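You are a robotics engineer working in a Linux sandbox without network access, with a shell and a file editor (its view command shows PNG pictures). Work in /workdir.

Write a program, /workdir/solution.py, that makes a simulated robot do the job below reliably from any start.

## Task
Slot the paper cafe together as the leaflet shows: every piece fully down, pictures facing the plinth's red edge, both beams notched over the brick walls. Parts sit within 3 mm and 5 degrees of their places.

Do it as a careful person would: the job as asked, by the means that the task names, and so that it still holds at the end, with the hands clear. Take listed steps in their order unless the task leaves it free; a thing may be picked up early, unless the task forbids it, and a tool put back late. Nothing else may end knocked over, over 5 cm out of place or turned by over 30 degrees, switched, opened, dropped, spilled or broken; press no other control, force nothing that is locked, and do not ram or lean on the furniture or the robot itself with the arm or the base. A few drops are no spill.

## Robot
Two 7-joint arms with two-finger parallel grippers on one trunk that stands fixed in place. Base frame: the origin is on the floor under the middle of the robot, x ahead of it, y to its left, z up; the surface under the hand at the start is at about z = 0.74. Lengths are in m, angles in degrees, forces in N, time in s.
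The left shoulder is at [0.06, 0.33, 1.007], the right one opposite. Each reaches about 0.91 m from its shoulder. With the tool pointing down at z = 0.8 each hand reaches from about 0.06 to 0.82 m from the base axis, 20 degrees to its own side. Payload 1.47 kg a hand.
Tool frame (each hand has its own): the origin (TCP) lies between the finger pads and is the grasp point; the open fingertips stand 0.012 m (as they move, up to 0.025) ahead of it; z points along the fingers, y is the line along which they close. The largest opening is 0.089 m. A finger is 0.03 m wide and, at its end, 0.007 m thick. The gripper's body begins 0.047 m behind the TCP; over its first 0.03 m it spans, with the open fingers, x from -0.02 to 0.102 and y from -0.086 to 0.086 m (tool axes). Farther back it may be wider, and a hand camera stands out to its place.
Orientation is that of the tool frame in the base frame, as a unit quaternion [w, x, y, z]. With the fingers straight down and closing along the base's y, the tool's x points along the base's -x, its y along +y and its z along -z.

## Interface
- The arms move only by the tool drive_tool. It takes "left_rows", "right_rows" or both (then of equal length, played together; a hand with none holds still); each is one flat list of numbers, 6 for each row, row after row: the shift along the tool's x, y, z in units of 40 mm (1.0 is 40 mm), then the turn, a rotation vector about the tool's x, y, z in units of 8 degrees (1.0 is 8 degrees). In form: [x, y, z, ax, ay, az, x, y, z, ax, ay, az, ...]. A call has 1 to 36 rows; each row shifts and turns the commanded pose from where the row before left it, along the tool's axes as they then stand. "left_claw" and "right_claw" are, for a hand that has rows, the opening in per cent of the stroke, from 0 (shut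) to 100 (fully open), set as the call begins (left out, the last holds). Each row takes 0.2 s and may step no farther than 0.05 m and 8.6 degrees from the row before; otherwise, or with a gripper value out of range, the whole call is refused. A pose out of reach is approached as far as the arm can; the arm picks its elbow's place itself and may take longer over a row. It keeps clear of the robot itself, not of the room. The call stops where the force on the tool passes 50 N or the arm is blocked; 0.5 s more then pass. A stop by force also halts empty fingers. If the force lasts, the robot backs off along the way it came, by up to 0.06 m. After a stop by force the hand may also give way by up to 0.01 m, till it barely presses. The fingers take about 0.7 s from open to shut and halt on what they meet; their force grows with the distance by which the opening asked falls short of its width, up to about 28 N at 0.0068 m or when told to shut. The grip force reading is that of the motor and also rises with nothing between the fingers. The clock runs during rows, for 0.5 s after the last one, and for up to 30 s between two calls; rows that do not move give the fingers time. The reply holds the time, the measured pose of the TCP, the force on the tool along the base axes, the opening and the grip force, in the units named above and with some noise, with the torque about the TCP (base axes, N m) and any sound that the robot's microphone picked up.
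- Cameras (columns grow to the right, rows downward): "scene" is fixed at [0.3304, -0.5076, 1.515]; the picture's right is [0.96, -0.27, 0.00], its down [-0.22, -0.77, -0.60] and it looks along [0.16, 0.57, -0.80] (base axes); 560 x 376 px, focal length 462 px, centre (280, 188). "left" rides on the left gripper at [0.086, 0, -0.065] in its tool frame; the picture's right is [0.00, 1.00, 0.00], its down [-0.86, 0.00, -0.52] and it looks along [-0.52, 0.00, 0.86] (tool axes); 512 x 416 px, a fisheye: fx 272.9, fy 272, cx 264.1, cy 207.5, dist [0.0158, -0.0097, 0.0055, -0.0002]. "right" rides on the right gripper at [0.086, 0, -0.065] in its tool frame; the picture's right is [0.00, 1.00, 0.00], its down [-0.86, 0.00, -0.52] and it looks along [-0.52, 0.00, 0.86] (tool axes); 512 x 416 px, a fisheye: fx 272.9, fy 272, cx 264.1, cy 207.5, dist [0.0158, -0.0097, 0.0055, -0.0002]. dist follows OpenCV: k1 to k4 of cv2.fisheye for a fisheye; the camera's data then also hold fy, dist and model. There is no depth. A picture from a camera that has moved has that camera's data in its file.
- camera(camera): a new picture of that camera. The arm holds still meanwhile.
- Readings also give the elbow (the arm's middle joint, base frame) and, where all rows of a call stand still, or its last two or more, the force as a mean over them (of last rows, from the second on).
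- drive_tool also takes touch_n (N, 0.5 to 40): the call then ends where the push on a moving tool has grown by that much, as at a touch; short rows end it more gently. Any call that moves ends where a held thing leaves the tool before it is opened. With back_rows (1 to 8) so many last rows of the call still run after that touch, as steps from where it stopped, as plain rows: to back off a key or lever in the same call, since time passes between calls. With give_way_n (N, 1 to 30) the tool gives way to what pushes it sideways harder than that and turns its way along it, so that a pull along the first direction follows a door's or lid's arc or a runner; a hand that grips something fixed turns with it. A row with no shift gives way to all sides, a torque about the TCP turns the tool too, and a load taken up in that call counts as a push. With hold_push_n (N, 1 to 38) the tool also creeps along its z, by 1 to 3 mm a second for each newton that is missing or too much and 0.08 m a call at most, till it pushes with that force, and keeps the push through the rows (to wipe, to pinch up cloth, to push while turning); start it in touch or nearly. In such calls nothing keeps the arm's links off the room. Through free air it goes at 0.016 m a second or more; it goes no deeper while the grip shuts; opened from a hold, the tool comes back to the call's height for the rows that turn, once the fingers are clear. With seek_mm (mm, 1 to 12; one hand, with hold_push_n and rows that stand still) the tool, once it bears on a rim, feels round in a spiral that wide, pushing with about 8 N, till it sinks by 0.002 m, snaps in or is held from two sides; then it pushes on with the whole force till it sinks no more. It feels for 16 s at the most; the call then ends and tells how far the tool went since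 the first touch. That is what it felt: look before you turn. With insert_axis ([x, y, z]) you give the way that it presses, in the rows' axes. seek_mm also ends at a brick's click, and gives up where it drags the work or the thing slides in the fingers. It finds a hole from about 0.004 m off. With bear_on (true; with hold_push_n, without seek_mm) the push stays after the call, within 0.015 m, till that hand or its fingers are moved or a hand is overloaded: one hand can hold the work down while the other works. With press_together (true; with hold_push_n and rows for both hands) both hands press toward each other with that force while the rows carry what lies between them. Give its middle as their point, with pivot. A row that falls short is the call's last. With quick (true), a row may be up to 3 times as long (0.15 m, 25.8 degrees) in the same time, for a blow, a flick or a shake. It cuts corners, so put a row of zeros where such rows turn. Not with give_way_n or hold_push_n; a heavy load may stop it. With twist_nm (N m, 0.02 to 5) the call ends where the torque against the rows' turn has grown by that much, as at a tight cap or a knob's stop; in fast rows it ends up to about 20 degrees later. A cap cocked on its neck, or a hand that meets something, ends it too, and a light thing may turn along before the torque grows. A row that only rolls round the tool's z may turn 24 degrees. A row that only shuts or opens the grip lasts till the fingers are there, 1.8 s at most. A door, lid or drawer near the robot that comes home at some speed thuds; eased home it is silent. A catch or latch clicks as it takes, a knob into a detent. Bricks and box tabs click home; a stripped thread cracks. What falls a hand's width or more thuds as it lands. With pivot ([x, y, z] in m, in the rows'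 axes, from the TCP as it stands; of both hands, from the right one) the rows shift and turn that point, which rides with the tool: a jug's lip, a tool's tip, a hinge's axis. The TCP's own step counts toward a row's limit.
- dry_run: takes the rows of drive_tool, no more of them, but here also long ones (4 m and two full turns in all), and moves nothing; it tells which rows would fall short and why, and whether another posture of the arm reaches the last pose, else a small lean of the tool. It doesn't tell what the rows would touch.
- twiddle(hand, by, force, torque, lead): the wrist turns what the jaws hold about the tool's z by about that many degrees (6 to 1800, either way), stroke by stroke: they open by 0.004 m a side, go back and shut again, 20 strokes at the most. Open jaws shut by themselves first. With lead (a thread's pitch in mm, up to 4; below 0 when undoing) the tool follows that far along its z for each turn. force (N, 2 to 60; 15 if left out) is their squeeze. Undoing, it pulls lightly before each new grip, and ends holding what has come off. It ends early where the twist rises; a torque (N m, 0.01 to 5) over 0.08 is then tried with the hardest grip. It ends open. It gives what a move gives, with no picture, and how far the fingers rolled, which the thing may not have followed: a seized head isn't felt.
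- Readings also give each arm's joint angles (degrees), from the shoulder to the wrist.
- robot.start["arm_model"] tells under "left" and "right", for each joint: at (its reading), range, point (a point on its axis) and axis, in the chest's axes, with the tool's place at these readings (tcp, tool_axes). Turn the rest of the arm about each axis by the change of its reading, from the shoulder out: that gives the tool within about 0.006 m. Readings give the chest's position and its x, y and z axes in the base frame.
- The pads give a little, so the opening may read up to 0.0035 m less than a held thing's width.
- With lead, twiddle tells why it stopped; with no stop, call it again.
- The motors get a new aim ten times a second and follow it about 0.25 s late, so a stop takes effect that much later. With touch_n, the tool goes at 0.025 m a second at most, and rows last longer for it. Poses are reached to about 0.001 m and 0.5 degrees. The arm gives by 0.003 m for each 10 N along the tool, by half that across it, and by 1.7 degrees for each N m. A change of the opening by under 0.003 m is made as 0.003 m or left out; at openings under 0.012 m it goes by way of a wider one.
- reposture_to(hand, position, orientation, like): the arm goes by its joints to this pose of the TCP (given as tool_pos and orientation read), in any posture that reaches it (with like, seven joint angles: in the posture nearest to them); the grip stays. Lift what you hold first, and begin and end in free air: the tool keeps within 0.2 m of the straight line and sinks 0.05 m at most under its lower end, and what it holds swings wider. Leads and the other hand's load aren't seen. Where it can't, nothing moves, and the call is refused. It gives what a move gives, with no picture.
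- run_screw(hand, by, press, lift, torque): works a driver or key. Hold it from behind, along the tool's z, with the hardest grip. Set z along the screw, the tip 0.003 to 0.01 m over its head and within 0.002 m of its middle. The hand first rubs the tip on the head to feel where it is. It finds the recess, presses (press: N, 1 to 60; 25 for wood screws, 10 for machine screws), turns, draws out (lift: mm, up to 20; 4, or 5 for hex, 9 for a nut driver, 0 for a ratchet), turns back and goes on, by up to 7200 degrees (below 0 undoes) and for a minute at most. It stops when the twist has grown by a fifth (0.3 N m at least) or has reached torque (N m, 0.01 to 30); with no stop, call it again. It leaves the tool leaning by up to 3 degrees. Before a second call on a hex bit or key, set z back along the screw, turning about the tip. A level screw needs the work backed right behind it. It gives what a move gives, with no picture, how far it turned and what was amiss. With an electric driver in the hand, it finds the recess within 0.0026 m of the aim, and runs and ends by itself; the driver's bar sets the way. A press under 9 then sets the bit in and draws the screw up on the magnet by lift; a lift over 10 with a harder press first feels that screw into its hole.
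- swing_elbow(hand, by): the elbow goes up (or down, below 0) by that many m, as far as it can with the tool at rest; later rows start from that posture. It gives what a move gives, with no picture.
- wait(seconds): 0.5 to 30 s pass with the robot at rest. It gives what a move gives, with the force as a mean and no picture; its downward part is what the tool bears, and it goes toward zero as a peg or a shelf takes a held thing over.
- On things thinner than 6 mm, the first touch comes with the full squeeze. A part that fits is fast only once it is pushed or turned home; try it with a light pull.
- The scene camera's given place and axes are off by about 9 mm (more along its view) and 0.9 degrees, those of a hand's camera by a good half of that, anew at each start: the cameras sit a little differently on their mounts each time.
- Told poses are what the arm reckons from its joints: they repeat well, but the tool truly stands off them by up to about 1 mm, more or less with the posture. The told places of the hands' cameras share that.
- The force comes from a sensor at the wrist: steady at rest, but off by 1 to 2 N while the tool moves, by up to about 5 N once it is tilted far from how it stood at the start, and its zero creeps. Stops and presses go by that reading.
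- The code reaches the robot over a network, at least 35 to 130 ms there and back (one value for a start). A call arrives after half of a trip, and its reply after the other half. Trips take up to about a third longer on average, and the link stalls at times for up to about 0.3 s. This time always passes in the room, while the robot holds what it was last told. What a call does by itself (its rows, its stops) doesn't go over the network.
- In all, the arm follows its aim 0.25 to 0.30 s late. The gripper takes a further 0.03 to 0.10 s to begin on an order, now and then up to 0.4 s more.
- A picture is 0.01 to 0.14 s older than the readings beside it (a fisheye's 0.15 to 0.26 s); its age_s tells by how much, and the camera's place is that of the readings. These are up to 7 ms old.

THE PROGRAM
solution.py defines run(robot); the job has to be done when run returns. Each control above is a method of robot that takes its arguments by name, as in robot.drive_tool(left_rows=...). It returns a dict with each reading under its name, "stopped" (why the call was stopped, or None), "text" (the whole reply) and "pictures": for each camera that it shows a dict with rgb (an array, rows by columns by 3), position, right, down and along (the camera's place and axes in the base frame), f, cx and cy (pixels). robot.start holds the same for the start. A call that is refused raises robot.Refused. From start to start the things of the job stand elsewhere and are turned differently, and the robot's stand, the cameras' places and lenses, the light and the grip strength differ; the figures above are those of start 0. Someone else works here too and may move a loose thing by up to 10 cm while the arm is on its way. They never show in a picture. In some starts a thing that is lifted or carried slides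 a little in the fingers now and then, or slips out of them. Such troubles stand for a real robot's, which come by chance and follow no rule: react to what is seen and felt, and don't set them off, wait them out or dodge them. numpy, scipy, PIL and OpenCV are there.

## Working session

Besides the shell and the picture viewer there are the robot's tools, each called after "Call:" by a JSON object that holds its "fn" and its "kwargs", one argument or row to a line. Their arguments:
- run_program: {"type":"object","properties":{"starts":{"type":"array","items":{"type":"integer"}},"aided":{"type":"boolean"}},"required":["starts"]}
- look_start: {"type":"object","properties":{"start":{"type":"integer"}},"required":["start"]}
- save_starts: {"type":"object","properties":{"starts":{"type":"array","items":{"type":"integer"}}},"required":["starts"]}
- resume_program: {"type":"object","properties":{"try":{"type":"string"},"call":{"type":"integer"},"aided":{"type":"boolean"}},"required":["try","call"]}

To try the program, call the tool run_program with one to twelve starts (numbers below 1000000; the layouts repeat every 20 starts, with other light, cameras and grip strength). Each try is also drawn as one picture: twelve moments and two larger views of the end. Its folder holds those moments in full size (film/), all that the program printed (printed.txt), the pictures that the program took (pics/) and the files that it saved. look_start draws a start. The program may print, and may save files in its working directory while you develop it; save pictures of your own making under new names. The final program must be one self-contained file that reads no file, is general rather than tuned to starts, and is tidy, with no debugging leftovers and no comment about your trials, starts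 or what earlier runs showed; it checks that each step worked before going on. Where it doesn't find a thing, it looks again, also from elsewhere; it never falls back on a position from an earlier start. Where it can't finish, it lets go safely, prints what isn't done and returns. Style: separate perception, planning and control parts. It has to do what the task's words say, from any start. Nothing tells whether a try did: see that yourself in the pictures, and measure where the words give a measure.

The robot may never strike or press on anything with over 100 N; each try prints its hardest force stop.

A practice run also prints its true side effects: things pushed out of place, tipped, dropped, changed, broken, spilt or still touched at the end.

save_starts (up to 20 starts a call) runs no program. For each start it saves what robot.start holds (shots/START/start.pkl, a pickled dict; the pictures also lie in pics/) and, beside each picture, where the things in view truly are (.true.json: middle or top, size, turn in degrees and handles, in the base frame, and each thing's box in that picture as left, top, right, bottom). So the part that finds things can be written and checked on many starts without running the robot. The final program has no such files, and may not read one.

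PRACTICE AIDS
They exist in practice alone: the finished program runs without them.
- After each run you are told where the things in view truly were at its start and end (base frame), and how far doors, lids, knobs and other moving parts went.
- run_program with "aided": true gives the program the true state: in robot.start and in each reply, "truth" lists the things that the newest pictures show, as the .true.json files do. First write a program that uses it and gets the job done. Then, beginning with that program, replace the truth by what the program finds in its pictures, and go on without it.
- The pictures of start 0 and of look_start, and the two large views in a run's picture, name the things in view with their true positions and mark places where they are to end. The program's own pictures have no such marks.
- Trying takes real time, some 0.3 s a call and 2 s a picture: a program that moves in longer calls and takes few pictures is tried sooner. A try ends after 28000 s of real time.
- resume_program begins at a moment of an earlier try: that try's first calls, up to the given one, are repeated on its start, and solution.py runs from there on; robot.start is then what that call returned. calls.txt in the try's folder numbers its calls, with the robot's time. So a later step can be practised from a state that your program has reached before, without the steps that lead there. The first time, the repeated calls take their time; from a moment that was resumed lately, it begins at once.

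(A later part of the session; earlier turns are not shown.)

```bash
cd /workdir; cat src/5_control.py; cat dev/tail.py; cat dev/mk.sh; cat dev/lib.py; cat dev/v1.py
```

```text
# ---------------------------------------------------------------------------------------------
# Control: one arm's moves, each checked against its readings
# ---------------------------------------------------------------------------------------------

CLEAR_HEIGHT = 230
POSTURE = [0, -30, 0, 135, 0, 70, -130]


class Setback(Exception):
    """A step did not work. What is known of the scene has been updated, and the job can go on."""


class Shortfall(Setback):
    """An arm met nothing, but did not get where it was sent."""


class Arm:
    """An arm with its hand and camera. Poses are in the kit's frame, as this arm's own camera finds it."""

    def __init__(self, robot, name, readings):
        self.robot, self.name, self.readings = robot, name, readings
        self.side = 1 if name == 'left' else -1
        self.other, self.held, self.grip, self.width = None, None, None, 0
        self.kit, self.chest = np.eye(4), frame(np.multiply(readings['chest position'], 1000))
        self.mount = inv(self.measured()) @ View(robot.start['pictures'][name]).told
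        self.take_bearings()

    def read(self, key):
        return np.array(self.readings[f'{self.name}_{key}'], float)

    def measured(self):
        turn = Rotation.from_quat(np.roll(self.read('orientation'), -1)).as_rotvec(degrees=True)
        return frame(1000 * self.read('tool_pos'), turn)

    def take_bearings(self):
        """Rows count from the commanded pose, which isn't told: aim is an estimate of it, doubt its variance."""
        self.aim, self.doubt = self.measured(), 1.0

    @property
    def pose(self):
        return inv(self.kit) @ self.measured()

    @property
    def gap(self):
        return 1000 * float(self.read('finger_gap'))

    @property
    def load(self):
        """The pose of the piece in the hand."""
        return self.pose @ inv(self.grip)

    @property
    def shoulder(self):
        return (inv(self.kit) @ self.chest @ shift(60, 330 * self.side))[:3, 3]

    @property
    def home(self):
        return inv(self.kit) @ self.chest @ frame((310, 370 * self.side, 30), (0, 0, 30 * self.side)) @ DOWN

    @property
    def columns(self):
        return moved(inv(self.kit) @ self.chest, [box((-20, 140), (250 * side, 410 * side), (-300, 100)) for side in (1, -1)])

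    def rows(self, waypoints, step, turn=8.3, pause=1):
        at, rows = inv(self.kit) @ self.aim, []
        for leg in glide(self.shoulder, [at, *waypoints], step, turn):
            steps = six_of(inv(np.concatenate([at[None], leg[:-1]])) @ leg) / (40, 40, 40, 8, 8, 8)
            rows, at = [*rows, *steps, *np.zeros((pause, 6))], leg[-1]
        return rows

    def can_follow(self, waypoints):
        try:
            reply = self.robot.dry_run(**{f'{self.name}_rows': np.ravel(self.rows(waypoints, 150, 40, 0)).tolist()})
        except self.robot.Refused:
            return False
        return 'fall short' not in reply['text']

    def play(self, rows, gap=None, touch=None):
        """Plays rows. Returns whether they ended at a touch; raises Setback at any other stop."""
        options = {} if gap is None else {f'{self.name}_claw': min(100 * gap / FULL_GAP, 100)}
        if touch:
            options['touch_n'] = touch
        for first in range(0, len(rows), 36):
            options[f'{self.name}_rows'] = np.ravel(rows[first:first + 36]).tolist()
            reply = self.robot.drive_tool(**options)
            self.readings.update(reply)
            stopped = reply['stopped']
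            if stopped:
                self.take_bearings()
            if self.held and (self.gap < max(1.2, self.width - 6) or 'left the tool' in (stopped or '')):
                self.take_bearings()
                self.held.lose(self.load)
                self.held = None
                raise Setback('it slipped out of the fingers')
            if stopped and not (touch and 'was asked' in stopped):
                raise Setback(f'the {self.name} arm was stopped: {stopped}')
            if stopped:
                return True
        return False

    def drive(self, waypoints, step=45, gap=None, touch=None, pressing=False):
        """Goes through waypoints and makes sure that it has arrived. Returns whether it stopped at a touch."""
        if self.play(self.rows(waypoints, step, pause=0 if touch else 1), gap, touch):
            return True
        goal, before = self.kit @ waypoints[-1], self.aim
        distance, angle = apart(goal, self.measured())
        self.aim = goal
        if distance > (8 if pressing else 3) or angle > 3:
            self.take_bearings()
            raise Shortfall(f'the {self.name} arm fell short of its goal')
        if not pressing:
            self.doubt += (apart(before, goal)[0] / 150) ** 2
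            trust = self.doubt / (self.doubt + 1)
            self.aim = goal @ nudge(trust * six_of(inv(goal) @ self.measured()))
            self.doubt *= 1 - trust
        return False

    def step_by(self, offset, step, **options):
        return self.drive([frame(offset) @ inv(self.kit) @ self.aim], step, **options)

    def set_gap(self, gap):
        self.play(np.zeros((4, 6)), gap)

    def close_on(self, piece, grip, width):
        self.set_gap(0)
        if not max(1.8, width - 6) < self.gap < width + 5:
            return False
        self.held, self.grip, self.width, piece.pose = piece, grip, self.gap, None
        return True

    def release(self, gap):
        self.held = None
        self.set_gap(gap)

    def wound_up(self):
        return (abs(self.read('joint angles') - POSTURE)[[0, 2, 4]] > 50).any()

    def rise(self):
        """Goes straight up until it is clear of all that stands on the table."""
        self.play(self.rows([shift(z=max(CLEAR_HEIGHT - self.pose[2, 3], 0)) @ self.pose], 15))
        self.take_bearings()
        if self.pose[2, 3] < CLEAR_HEIGHT - 40:
            raise Setback(f'the {self.name} arm cannot rise')

    def unfold(self):
        """Goes home by its joints, into the elbow-up posture that the planner assumes."""
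        home = self.kit @ self.home
        self.readings.update(self.robot.reposture_to(
            hand=self.name, position=(home[:3, 3] / 1000).tolist(), like=POSTURE,
            orientation=np.roll(Rotation.from_matrix(home[:3, :3]).as_quat(), 1).tolist()))
        self.take_bearings()

    def view(self):
        view = View(self.robot.camera(camera=self.name)['pictures'][self.name])
        view.pose = self.pose @ self.mount
        return view

    def lower(self, seat, path, step, touch):
        """Takes the held piece through poses relative to its seat, until it touches. Returns where its foot is."""
        self.drive(list(seat @ np.array(path) @ self.grip), step, touch=touch, pressing=True)
        return (inv(seat) @ self.load)[:3, 3]

    def insert(self, seat):
        """Feels the held piece's tab into its slot. Returns whether it has gone down."""
        misses = []
        for _ in range(5):
            along, over = next_poke(misses)
            above, inside, beyond = shift(along, np.array([TAB_DEPTH + 4, 6, -5]), over)
            if misses:
                self.drive([seat @ above @ self.grip], 10)
            foot = self.lower(seat, [above, inside, beyond], (5, 1.3, 2), 4.5)
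            if 2 < foot[1] < TAB_DEPTH - 3:
                foot = self.lower(seat, [beyond], 1.3, 7)
            if foot[1] < 4.5:
                return True
            misses.append(foot[[0, 2]])
        return False

    def straddle(self, seat, tops):
        """Notches the held beam over two walls whose tops stand off along it. The first wall is caught with the
        beam tilted and drawn into line with the second; then both are stood upright. Returns whether it is down."""
        (first, second), tilt = tops, spin(z=-3)
        path = [shift(first, 2 * NOTCH_DEPTH + 7) @ tilt, shift(first, 8.5) @ tilt, shift(second, 8.5) @ tilt,
                shift(second, 4), shift(0, 3), shift(0, -5)]
        foot = self.lower(seat, path, (5, 2, 2, 1.3, 1.5, 1.5), 3.5)
        if 2 < foot[1] < 4.5 or abs(foot[0]) > 1 and foot[1] < 4.5:
            foot = self.lower(seat, [shift(0, foot[1]), path[-1]], 1.3, 6)
        return foot[1] < 4.5


# ======================= development tail (never in the final file) =======================
import time, pickle, traceback, functools
np.set_printoptions(precision=1, suppress=True, linewidth=220)
DEV = dict(depth=0, t=0.0, calls=0, views=[], builder=None, truth=None, events=[])
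def say(*a):
    print(f"{DEV['t']:6.1f} #{DEV['calls']:<4d}" + '  ' * DEV['depth'], *a)
def brief(a):
    if isinstance(a, (Arm, Piece)): return a.name
    if isinstance(a, Sighting): return f'S({six_of(a.pose)} gain {a.gain:.2f} like {a.likeness:.2f} cover {a.cover:.2f})'
    if isinstance(a, Grasp) and np.ndim(a.gap) == 0: return f'G({six_of(a.tool)} gap {a.gap} w {a.width} bite {a.bite} pitch {a.pitch})'
    if isinstance(a, tuple): return '(' + ', '.join(map(brief, a)) + ')'
    if isinstance(a, (bool, np.bool_, str)): return str(a)
    if isinstance(a, (int, float, np.floating)): return f'{a:.1f}'
    return ''
def traced(cls, *names):
    for name in names:
        def wrap(f, name=name):
            @functools.wraps(f)
            def g(self, *a, **k):
                say('>', name, getattr(self, 'name', ''), *[s for s in map(brief, a) if s])
                DEV['depth'] += 1; c = time.process_time()
                try:
                    r = f(self, *a, **k)
                finally:
                    DEV['depth'] -= 1
                if brief(r): say('<', name, brief(r), f'cpu {time.process_time() - c:.1f}')
                return r
            return g
        setattr(cls, name, wrap(getattr(cls, name)))
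class Spy:
    def __init__(self, robot):
        self.r, self.start, self.Refused = robot, robot.start, robot.Refused
    def __getattr__(self, name):
        def call(**k):
            DEV['calls'] += 1
            if DEV['calls'] > DEV.get('limit', 1100): raise RuntimeError('too many calls')
            try:
                reply = getattr(self.r, name)(**k)
            except self.Refused as e:
                say('!! refused', name, e); raise
            DEV['t'] = reply.get('t', DEV['t'])
            if name == 'camera' and 'truth' in reply: DEV['truth'] = reply['truth']
            if name == 'dry_run' and 'fall short' in reply['text']: say('dry:', reply['text'][:200])
            if name == 'drive_tool':
                side = 'left' if 'left_rows' in k else 'right'
                arm = DEV['builder'].arms[side == 'right']
                if reply['stopped'] or 'touch_n' in k or 'sound' in reply or side + '_claw' in k and arm.held is None and k[side + '_claw'] == 0:
                    arm.readings.update(reply)
                    foot = six_of(inv(arm.held.seat) @ arm.load) if arm.held else ''
                    say('.', side, 'stop:', (reply['stopped'] or '-')[:70], 'F', np.array(reply[side + '_force']), f'gap {arm.gap:.1f}', foot, reply.get('sound', ''))
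            return reply
        return call
def truth_of(piece):
    things = DEV['truth']
    if not things: return ''
    things = things['things'] if isinstance(things, dict) else things
    key = piece.name.replace('left ', '').replace('right ', '')
    plinth = [t for t in things if 'plinth' in t['name']]
    if plinth: DEV['plinth'] = np.array(plinth[0]['centre']) * 1000 + (0, 0, 8)
    if 'plinth' not in DEV: return ''
    return ' | '.join(f"{np.array(t['centre']) * 1000 - DEV['plinth']} yaw {t['yaw']} tilt {t['tilt']}" for t in things if key in t['name'])
def told(piece, pose):
    c = (pose @ piece.art.centre)[:3, 3]
    say('=', piece.name, 'centre', c, 'yaw', f'{np.degrees(np.arctan2(pose[1, 0], pose[0, 0])):.1f}', 'tilt', f'{np.degrees(np.arccos(np.clip(pose[2, 1], -1, 1))):.1f}', ' TRUE', truth_of(piece))
def after(cls, name, hook):
    f = getattr(cls, name)
    def g(self, *a, **k):
        r = f(self, *a, **k); hook(self, r, *a, **k); return r
    setattr(cls, name, g)
def keep_view(self, view, arm, sought=None):
    DEV['views'].append(dict(call=DEV['calls'], arm=arm.name, rgb=np.uint8(view.rgb), focal=view.focal, centre=view.centre, dist=view.distortion, pose=view.pose,
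        sought=sought and sought.name, pieces={p.name: p.pose for p in self.scene.pieces}, truth=DEV['truth'], plinth=DEV.get('plinth'),
        arms=[dict(pose=a.pose, gap=a.gap, grip=a.grip, held=a.held and a.held.name, kit=a.kit, mount=a.mount) for a in self.arms]))
after(Builder, 'look', keep_view)
after(Builder, 'settle_view', lambda s, r, arm, view, kit, sought: say('view', arm.name, 'plinth', None if kit is None else np.round(six_of(kit), 2).tolist()))
after(Builder, 'calibrate', lambda s, r, arm: say('kit', six_of(arm.kit), 'mount', six_of(arm.mount)))
after(Builder, 'survey', lambda s, r: [told(p, p.pose) for p in s.scene.pieces if p.pose is not None])
after(Builder, 'measure_grip', lambda s, r, arm, **k: (told(arm.held, arm.load), say('grip', six_of(arm.grip))))
_check = Builder.check
def _c(p, v):
    r = _check(p, v); say('check', brief(r)); told(p, r.pose); return r
Builder.check = staticmethod(_c)
after(Builder, 'look_before_taking', lambda s, r, arm, p, g: told(p, p.pose))
after(Builder, 'search', lambda s, r, p: told(p, p.pose))
for name in ('near', 'in_rails', 'anywhere'):
    after(Finder, name, lambda s, r, *a, name=name: say(name, brief(r)))
traced(Builder, 'locate_kit', 'calibrate', 'survey', 'search', 'measure_grip', 'choose_grasp', 'fetch', 'reseat', 'let_go', 'place', 'wall_tops', 'hand_over', 'set_down', 'inspect', 'finish')
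after(Builder, 'wall_tops', lambda s, r, *a: say('tops', np.array(r)))
_drive = Arm.drive
def _d(self, waypoints, *a, **k):
    try: return _drive(self, waypoints, *a, **k)
    except Shortfall:
        say('SHORT', self.name, six_of(inv(waypoints[-1]) @ self.pose), 'goal', six_of(waypoints[-1]), self.read('joint angles').round(), self.readings['text'][:300].replace(chr(10), ' ')); raise
Arm.drive = _d
traced(Arm, 'straddle', 'insert', 'unfold', 'rise')
after(Builder, 'park', lambda s, r, arm, *a: say('parked', arm.name, arm.read('joint angles').round()))
def run(robot):
    spy = Spy(robot)
    builder = DEV['builder'] = Builder(spy)
    try:
        try:
            builder.build()
        except (Setback, robot.Refused) as reason:
            print(f'Cannot go on: {reason}')
        builder.finish()
    except Exception:
        print(traceback.format_exc())
    pickle.dump(DEV['views'], open('views.pkl', 'wb'))
    print('cpu', time.process_time(), 'calls', DEV['calls'], 'attempts', [p.attempts for p in builder.scene.pieces])
#!/bin/bash
cd /workdir; cat src/[1-9]_*.py "$@" > solution.py; python -m pyflakes solution.py 2>/dev/null; python -c "import ast;ast.parse(open('solution.py').read())"
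import glob, pickle, time, sys
src=''.join(open(f).read() for f in sorted(glob.glob('/workdir/src/[1-9]_*.py')))
open('/workdir/dev/whole.py','w').write(src)
sys.path.insert(0,'/workdir/dev')
from whole import *
np.set_printoptions(precision=2, suppress=True, linewidth=200)
def mm(T): T=T.copy(); T[:3,3]*=1000; return T
def tool_of(r,arm):
    w,x,y,z=r[arm+'_orientation']; return frame(np.multiply(r[arm+'_tool_pos'],1000),Rotation.from_quat([x,y,z,w]).as_rotvec(degrees=True))
KEY={'espresso':'espresso machine','dresser':'dresser','plant':'pot plant','counter':'counter','bluechair':'blue chair','table':'round table','redchair':'red chair','flowers':'flower box','chalkboard':'chalkboard','striped':'striped wall','brickL':'left brick wall','brickR':'right brick wall','bunting':'bunting beam','awning':'awning beam'}
RAILAT={'espresso':(30,-175),'dresser':(30,-265),'counter':(30,255),'plant':(30,160),'bluechair':(-45,160),'table':(-45,290),'chalkboard':(-45,222),'redchair':(-45,-165),'flowers':(-45,-270),'striped':(127,0),'brickL':(120,222),'brickR':(120,-222),'bunting':(-110,222),'awning':(-110,-222)}
def outline(img,view,art,pose,col=(0,255,0),k=1):
    cs,_=cv2.findContours(art.mask,cv2.RETR_EXTERNAL,cv2.CHAIN_APPROX_NONE)
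    c=cs[0][::4,0]/art.SCALE-(art.width/2,0)
    z=1.5*np.sign((inv(pose)@view.pose)[2,3])
    uv=view.pixels(carry(inv(view.pose)@pose,vector(c[:,0],c[:,1],z)))
    cv2.polylines(img,[np.int32((uv+.5)*k*8)],True,col,1,cv2.LINE_AA,3)
def load_view(d):
    pic=dict(rgb=d['rgb'],f=d['focal'][0],fy=d['focal'][1],cx=d['centre'][0],cy=d['centre'][1],model='fisheye',dist=list(d['dist'][:4][::-1]),right=[1,0,0],down=[0,1,0],along=[0,0,1],position=[0,0,0])
    v=View(pic); v.pose=d['pose']; return v
def hands_of(d):
    return [s for a in d['arms'] for s in moved(a['pose'],hand_solids(a['gap']),1.5)]
def scene_of(d):
    sc=Scene()
    for p in sc.pieces: p.pose=d['pieces'][p.name]
    return sc
def named(sc,name): return next((p for p in sc.pieces if p.name==name),None)
def expected_view(d):
    v=load_view(d); sc=scene_of(d); v.expect(sc.drawn(named(sc,d['sought'])),hands_of(d)); return v,sc
def panel(v):
    nov=cv2.cvtColor(np.uint8(v.novelty*255),cv2.COLOR_GRAY2RGB); nov[v.depth==0]=(255,0,0)
    return np.uint8(v.rgb),nov
def save(name,rows):
    cv2.imwrite('/workdir/view/'+name+'.png',np.vstack([np.hstack(r) for r in rows])[:,:,::-1])
def views_of(run): return pickle.load(open(glob.glob(f'/workdir/runs/{run}*/views.pkl')[0],'rb'))
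def true_rail(p):
    key={v:k for k,v in KEY.items()}[p.name]; x,y=RAILAT[key]; return shift(x,y,BOARD_TOP)@STANDING
def unwarp(v,art,pose,k=4,pad=4):
    xs=np.arange(-art.width/2-pad,art.width/2+pad,1/k); ys=np.arange(art.height+pad,-pad,-1/k)
    z=1.5*np.sign((inv(pose)@v.pose)[2,3])
    P=vector(*np.meshgrid(xs,ys),z); uv=v.pixels(carry(inv(v.pose)@pose,P))
    return np.uint8(lookup(v.rgb,uv))
def drawing(art,k=4,pad=4):
    xs=np.arange(-art.width/2-pad,art.width/2+pad,1/k); ys=np.arange(art.height+pad,-pad,-1/k)
    uv=vector(*np.meshgrid((xs+art.width/2)*art.SCALE,ys*art.SCALE))
    return lookup(art.picture*art.mask[...,None],uv)
def fit_h(rows):
    W=max(sum(i.shape[1] for i in r) for r in rows); out=[]
    for r in rows:
        H=max(i.shape[0] for i in r); row=np.hstack([np.pad(i,((0,H-i.shape[0]),(0,0),(0,0))) for i in r]); out.append([np.pad(row,((0,0),(0,W-row.shape[1]),(0,0)))])
    return out
class Stub:
    def __init__(s,a,side,sc):
        s.side=side; s.name='left' if side>0 else 'right'; s.kit=a['kit']; s.mount=a['mount']; s.pose=a['pose']; s.gap=a['gap']; s.grip=a['grip']; s.held=named(sc,a['held']); s.chest=shift(z=1007); s.width=s.gap
    shoulder,home,columns,load=Arm.shoulder,Arm.home,Arm.columns,Arm.load
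def stubs(d):
    sc=scene_of(d); sc.unsurveyed=[]; L,R=Stub(d['arms'][0],1,sc),Stub(d['arms'][1],-1,sc); L.other,R.other=R,L
    return sc,Planner(sc),L,R
from lib import *
V=views_of(sys.argv[1]); calls=list(map(int,sys.argv[2:]))
P=[panel(expected_view(d)[0]) for d in V if d['call'] in calls]
save('a',[[p[0] for p in P],[p[1] for p in P]])
```

```bash
cd /workdir; awk '{ if (match($0,/#[0-9]+/)) n=substr($0,RSTART+1,RLENGTH-1)+0; if (n>=388 && n<=432) print}' runs/018*/printed.txt | sed 's/  */ /g' | cut -c1-200; cd dev; python v1.py 018 394 399 402 411; ls ../runs/018*/
```

```text
 687.3 #390 view right plinth [-0.0, -0.29, 0.49, 0.14, 0.28, -0.07]
 687.3 #390 near S([ 41.3 1.3 131.7 69.4 -69.6 -69.2] gain 0.29 like 0.90 cover 0.51)
 687.3 #390 = bunting beam centre [ 41.3 1.3 145.2] yaw -90.1 tilt 0.3 TRUE [ 42. 1. 145.] yaw -90.0 tilt 0
 687.3 #390 grip [ 0.7 37.5 -0.1 90. -0. -0. ]
 687.3 #390 > straddle left
 694.4 #391 . left stop: stopped in row 28 (left hand): the force on the tool changed by as muc F [-1.1 0.2 0.6] gap 2.8 [ 0.4 -0.4 0.1 -0.2 0.2 0.1] 
 694.4 #391 < straddle True cpu 0.0
 694.4 #391 > let_go left
 697.6 #394 view right plinth [0.44, -0.01, -0.15, 0.1, 0.04, -0.17]
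 697.6 #394 near S([ 40. -0.2 80. 71.3 -71.3 -67.9] gain 0.23 like 0.92 cover 0.52)
 697.6 #394 near S([ 40. -0.2 80. 71.3 -71.3 -67.9] gain 0.23 like 0.92 cover 0.52)
 697.6 #394 check S([ 40. -0.2 80. 71.3 -71.3 -67.9] gain 0.23 like 0.92 cover 0.52)
 697.6 #394 = bunting beam centre [39.3 -0.2 93.5] yaw -90.0 tilt 2.8 TRUE [41. -1. 93.] yaw -90.0 tilt 0
 697.6 #394 > fetch awning beam
 697.6 #394 > choose_grasp awning beam
 697.6 #394 < choose_grasp (right, G([ 0. 40.6 -0. 90. 0. -0. ] gap 18 w 3 bite 21 pitch 0)) cpu 0.8
 703.5 #396 parked left [ 8. -47. -12. 143. -9. 84. -149.]
 711.2 #399 view right plinth None
 711.2 #399 near S([-102.2 -221.9 -11.9 91.2 -91.2 -51.9] gain 0.07 like 0.55 cover 0.24)
 719.6 #402 view right plinth [0.31, -0.24, 0.28, -0.01, 0.07, -0.37]
 719.6 #402 near S([-103.5 -224.2 -15.6 80.4 -80.4 -61.4] gain 0.07 like 0.66 cover 0.20)
 719.6 #402 = awning beam centre [-108.5 -224.2 2.7] yaw -90.0 tilt 15.3 TRUE [-109. -223. 3.] yaw -90.0 tilt 0
 719.6 #402 > choose_grasp awning beam
 719.6 #402 < choose_grasp (right, G([ -10.6 44.4 -0. -20.5 116.4 -116.4] gap 18 w 3 bite 17 pitch 0)) cpu 0.1
 726.4 #405 . right stop: - F [-0.3 0.4 -0.2] gap 17.7 
 728.1 #406 . right stop: - F [ 2.7 -0.5 0.9] gap 7.1 
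 730.0 #407 > place right
 730.0 #407 > wall_tops left
 735.7 #411 view left plinth None
 735.7 #411 near S([ 1.1 -80. -12. 0. -134. -120.2] gain 0.16 like 0.60 cover 0.66)
 735.7 #411 near S([ -2.1 -80. -12.5 -1.4 -133.5 -119.5] gain 0.17 like 0.59 cover 0.66)
 735.7 #411 check S([ 1.1 -80. -12. 0. -134. -120.2] gain 0.16 like 0.60 cover 0.66)
 735.7 #411 = right brick wall centre [ 1.1 -73.9 43.7] yaw -180.0 tilt 6.2 TRUE [ 1. 80. 44.] yaw 179.0 tilt 0 | [ -1. -80. 44.] yaw 179.0 tilt 0
 746.5 #415 view left plinth None
 746.5 #415 near S([ 0.8 -80. -12. 0. -133.8 -120.4] gain 0.30 like 0.61 cover 1.16)
 746.5 #415 near S([ -0.9 -80. -11.8 -1.3 -133.2 -120. ] gain 0.30 like 0.61 cover 1.17)
 746.5 #415 check S([ 0.8 -80. -12. 0. -133.8 -120.4] gain 0.30 like 0.61 cover 1.16)
 746.5 #415 = right brick wall centre [ 0.8 -74.1 43.7] yaw -180.0 tilt 6.0 TRUE [ 1. 80. 44.] yaw 179.0 tilt 0 | [ -1. -80. 44.] yaw 179.0 tilt 0
 751.3 #418 view left plinth None
 751.3 #418 near S([ 4.3 80. -12. 0. 132.9 121.4] gain 0.18 like 0.66 cover 0.66)
 751.3 #418 near S([ 5. 79.8 -13.6 -0.8 131.7 122. ] gain 0.18 like 0.71 cover 0.64)
 751.3 #418 check S([ 4.3 80. -12. 0. 132.9 121.4] gain 0.18 like 0.66 cover 0.66)
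 751.3 #418 = left brick wall centre [ 4.3 85. 43.8] yaw 180.0 tilt 5.1 TRUE [ 1. 80. 44.] yaw 179.0 tilt 0 | [ -1. -80. 44.] yaw 179.0 tilt 0
 760.5 #421 view left plinth None
 760.5 #421 near S([ 2.9 80. -12. 0. 133.4 120.8] gain 0.32 like 0.60 cover 1.25)
 760.5 #421 near S([ 2.7 80.1 -11.6 -0.2 -133.4 -120.7] gain 0.33 like 0.60 cover 1.26)
 760.5 #421 check S([ 2.9 80. -12. 0. 133.4 120.8] gain 0.32 like 0.60 cover 1.25)
 760.5 #421 = left brick wall centre [ 2.9 85.6 43.7] yaw 180.0 tilt 5.7 TRUE [ 1. 80. 44.] yaw 179.0 tilt 0 | [ -1. -80. 44.] yaw 179.0 tilt 0
 760.5 #421 tops [-10.7 -10.1]
 764.0 #423 parked left [ 35. -54. -28. 142. -23. 89. -132.]
 768.9 #425 > measure_grip right
 768.9 #426 view right plinth None
 772.6 #429 view left plinth None
 772.6 #429 near S([-38.7 9.1 121. 93.5 -54.4 -88.6] gain 0.28 like 0.85 cover 0.59)
 772.6 #429 = awning beam centre [-39.6 -0.3 137.4] yaw -88.4 tilt 29.9 TRUE [-43. -24. 138.] yaw -90.0 tilt 29
 772.6 #429 grip [ -27.2 48.2 -2.9 -45.1 94.7 -100.1]
 772.6 #429 > straddle right
 779.7 #430 . right stop: stopped in row 29 (right hand): the force on the tool changed by as mu F [-0.1 0.5 0.7] gap 2.8 [-5.7 4.2 0.3 -0.2 0. -0.1] 
 783.0 #431 . right stop: - F [-0.4 0.9 3.2] gap 2.8 [-0.4 -4.8 -0.3 -0.1 0.1 0.1] 
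 783.0 #431 < straddle True cpu 0.0
 783.0 #431 > let_go right
calls.txt
film
film.png
pics
printed.txt
solution.py
views.pkl
```

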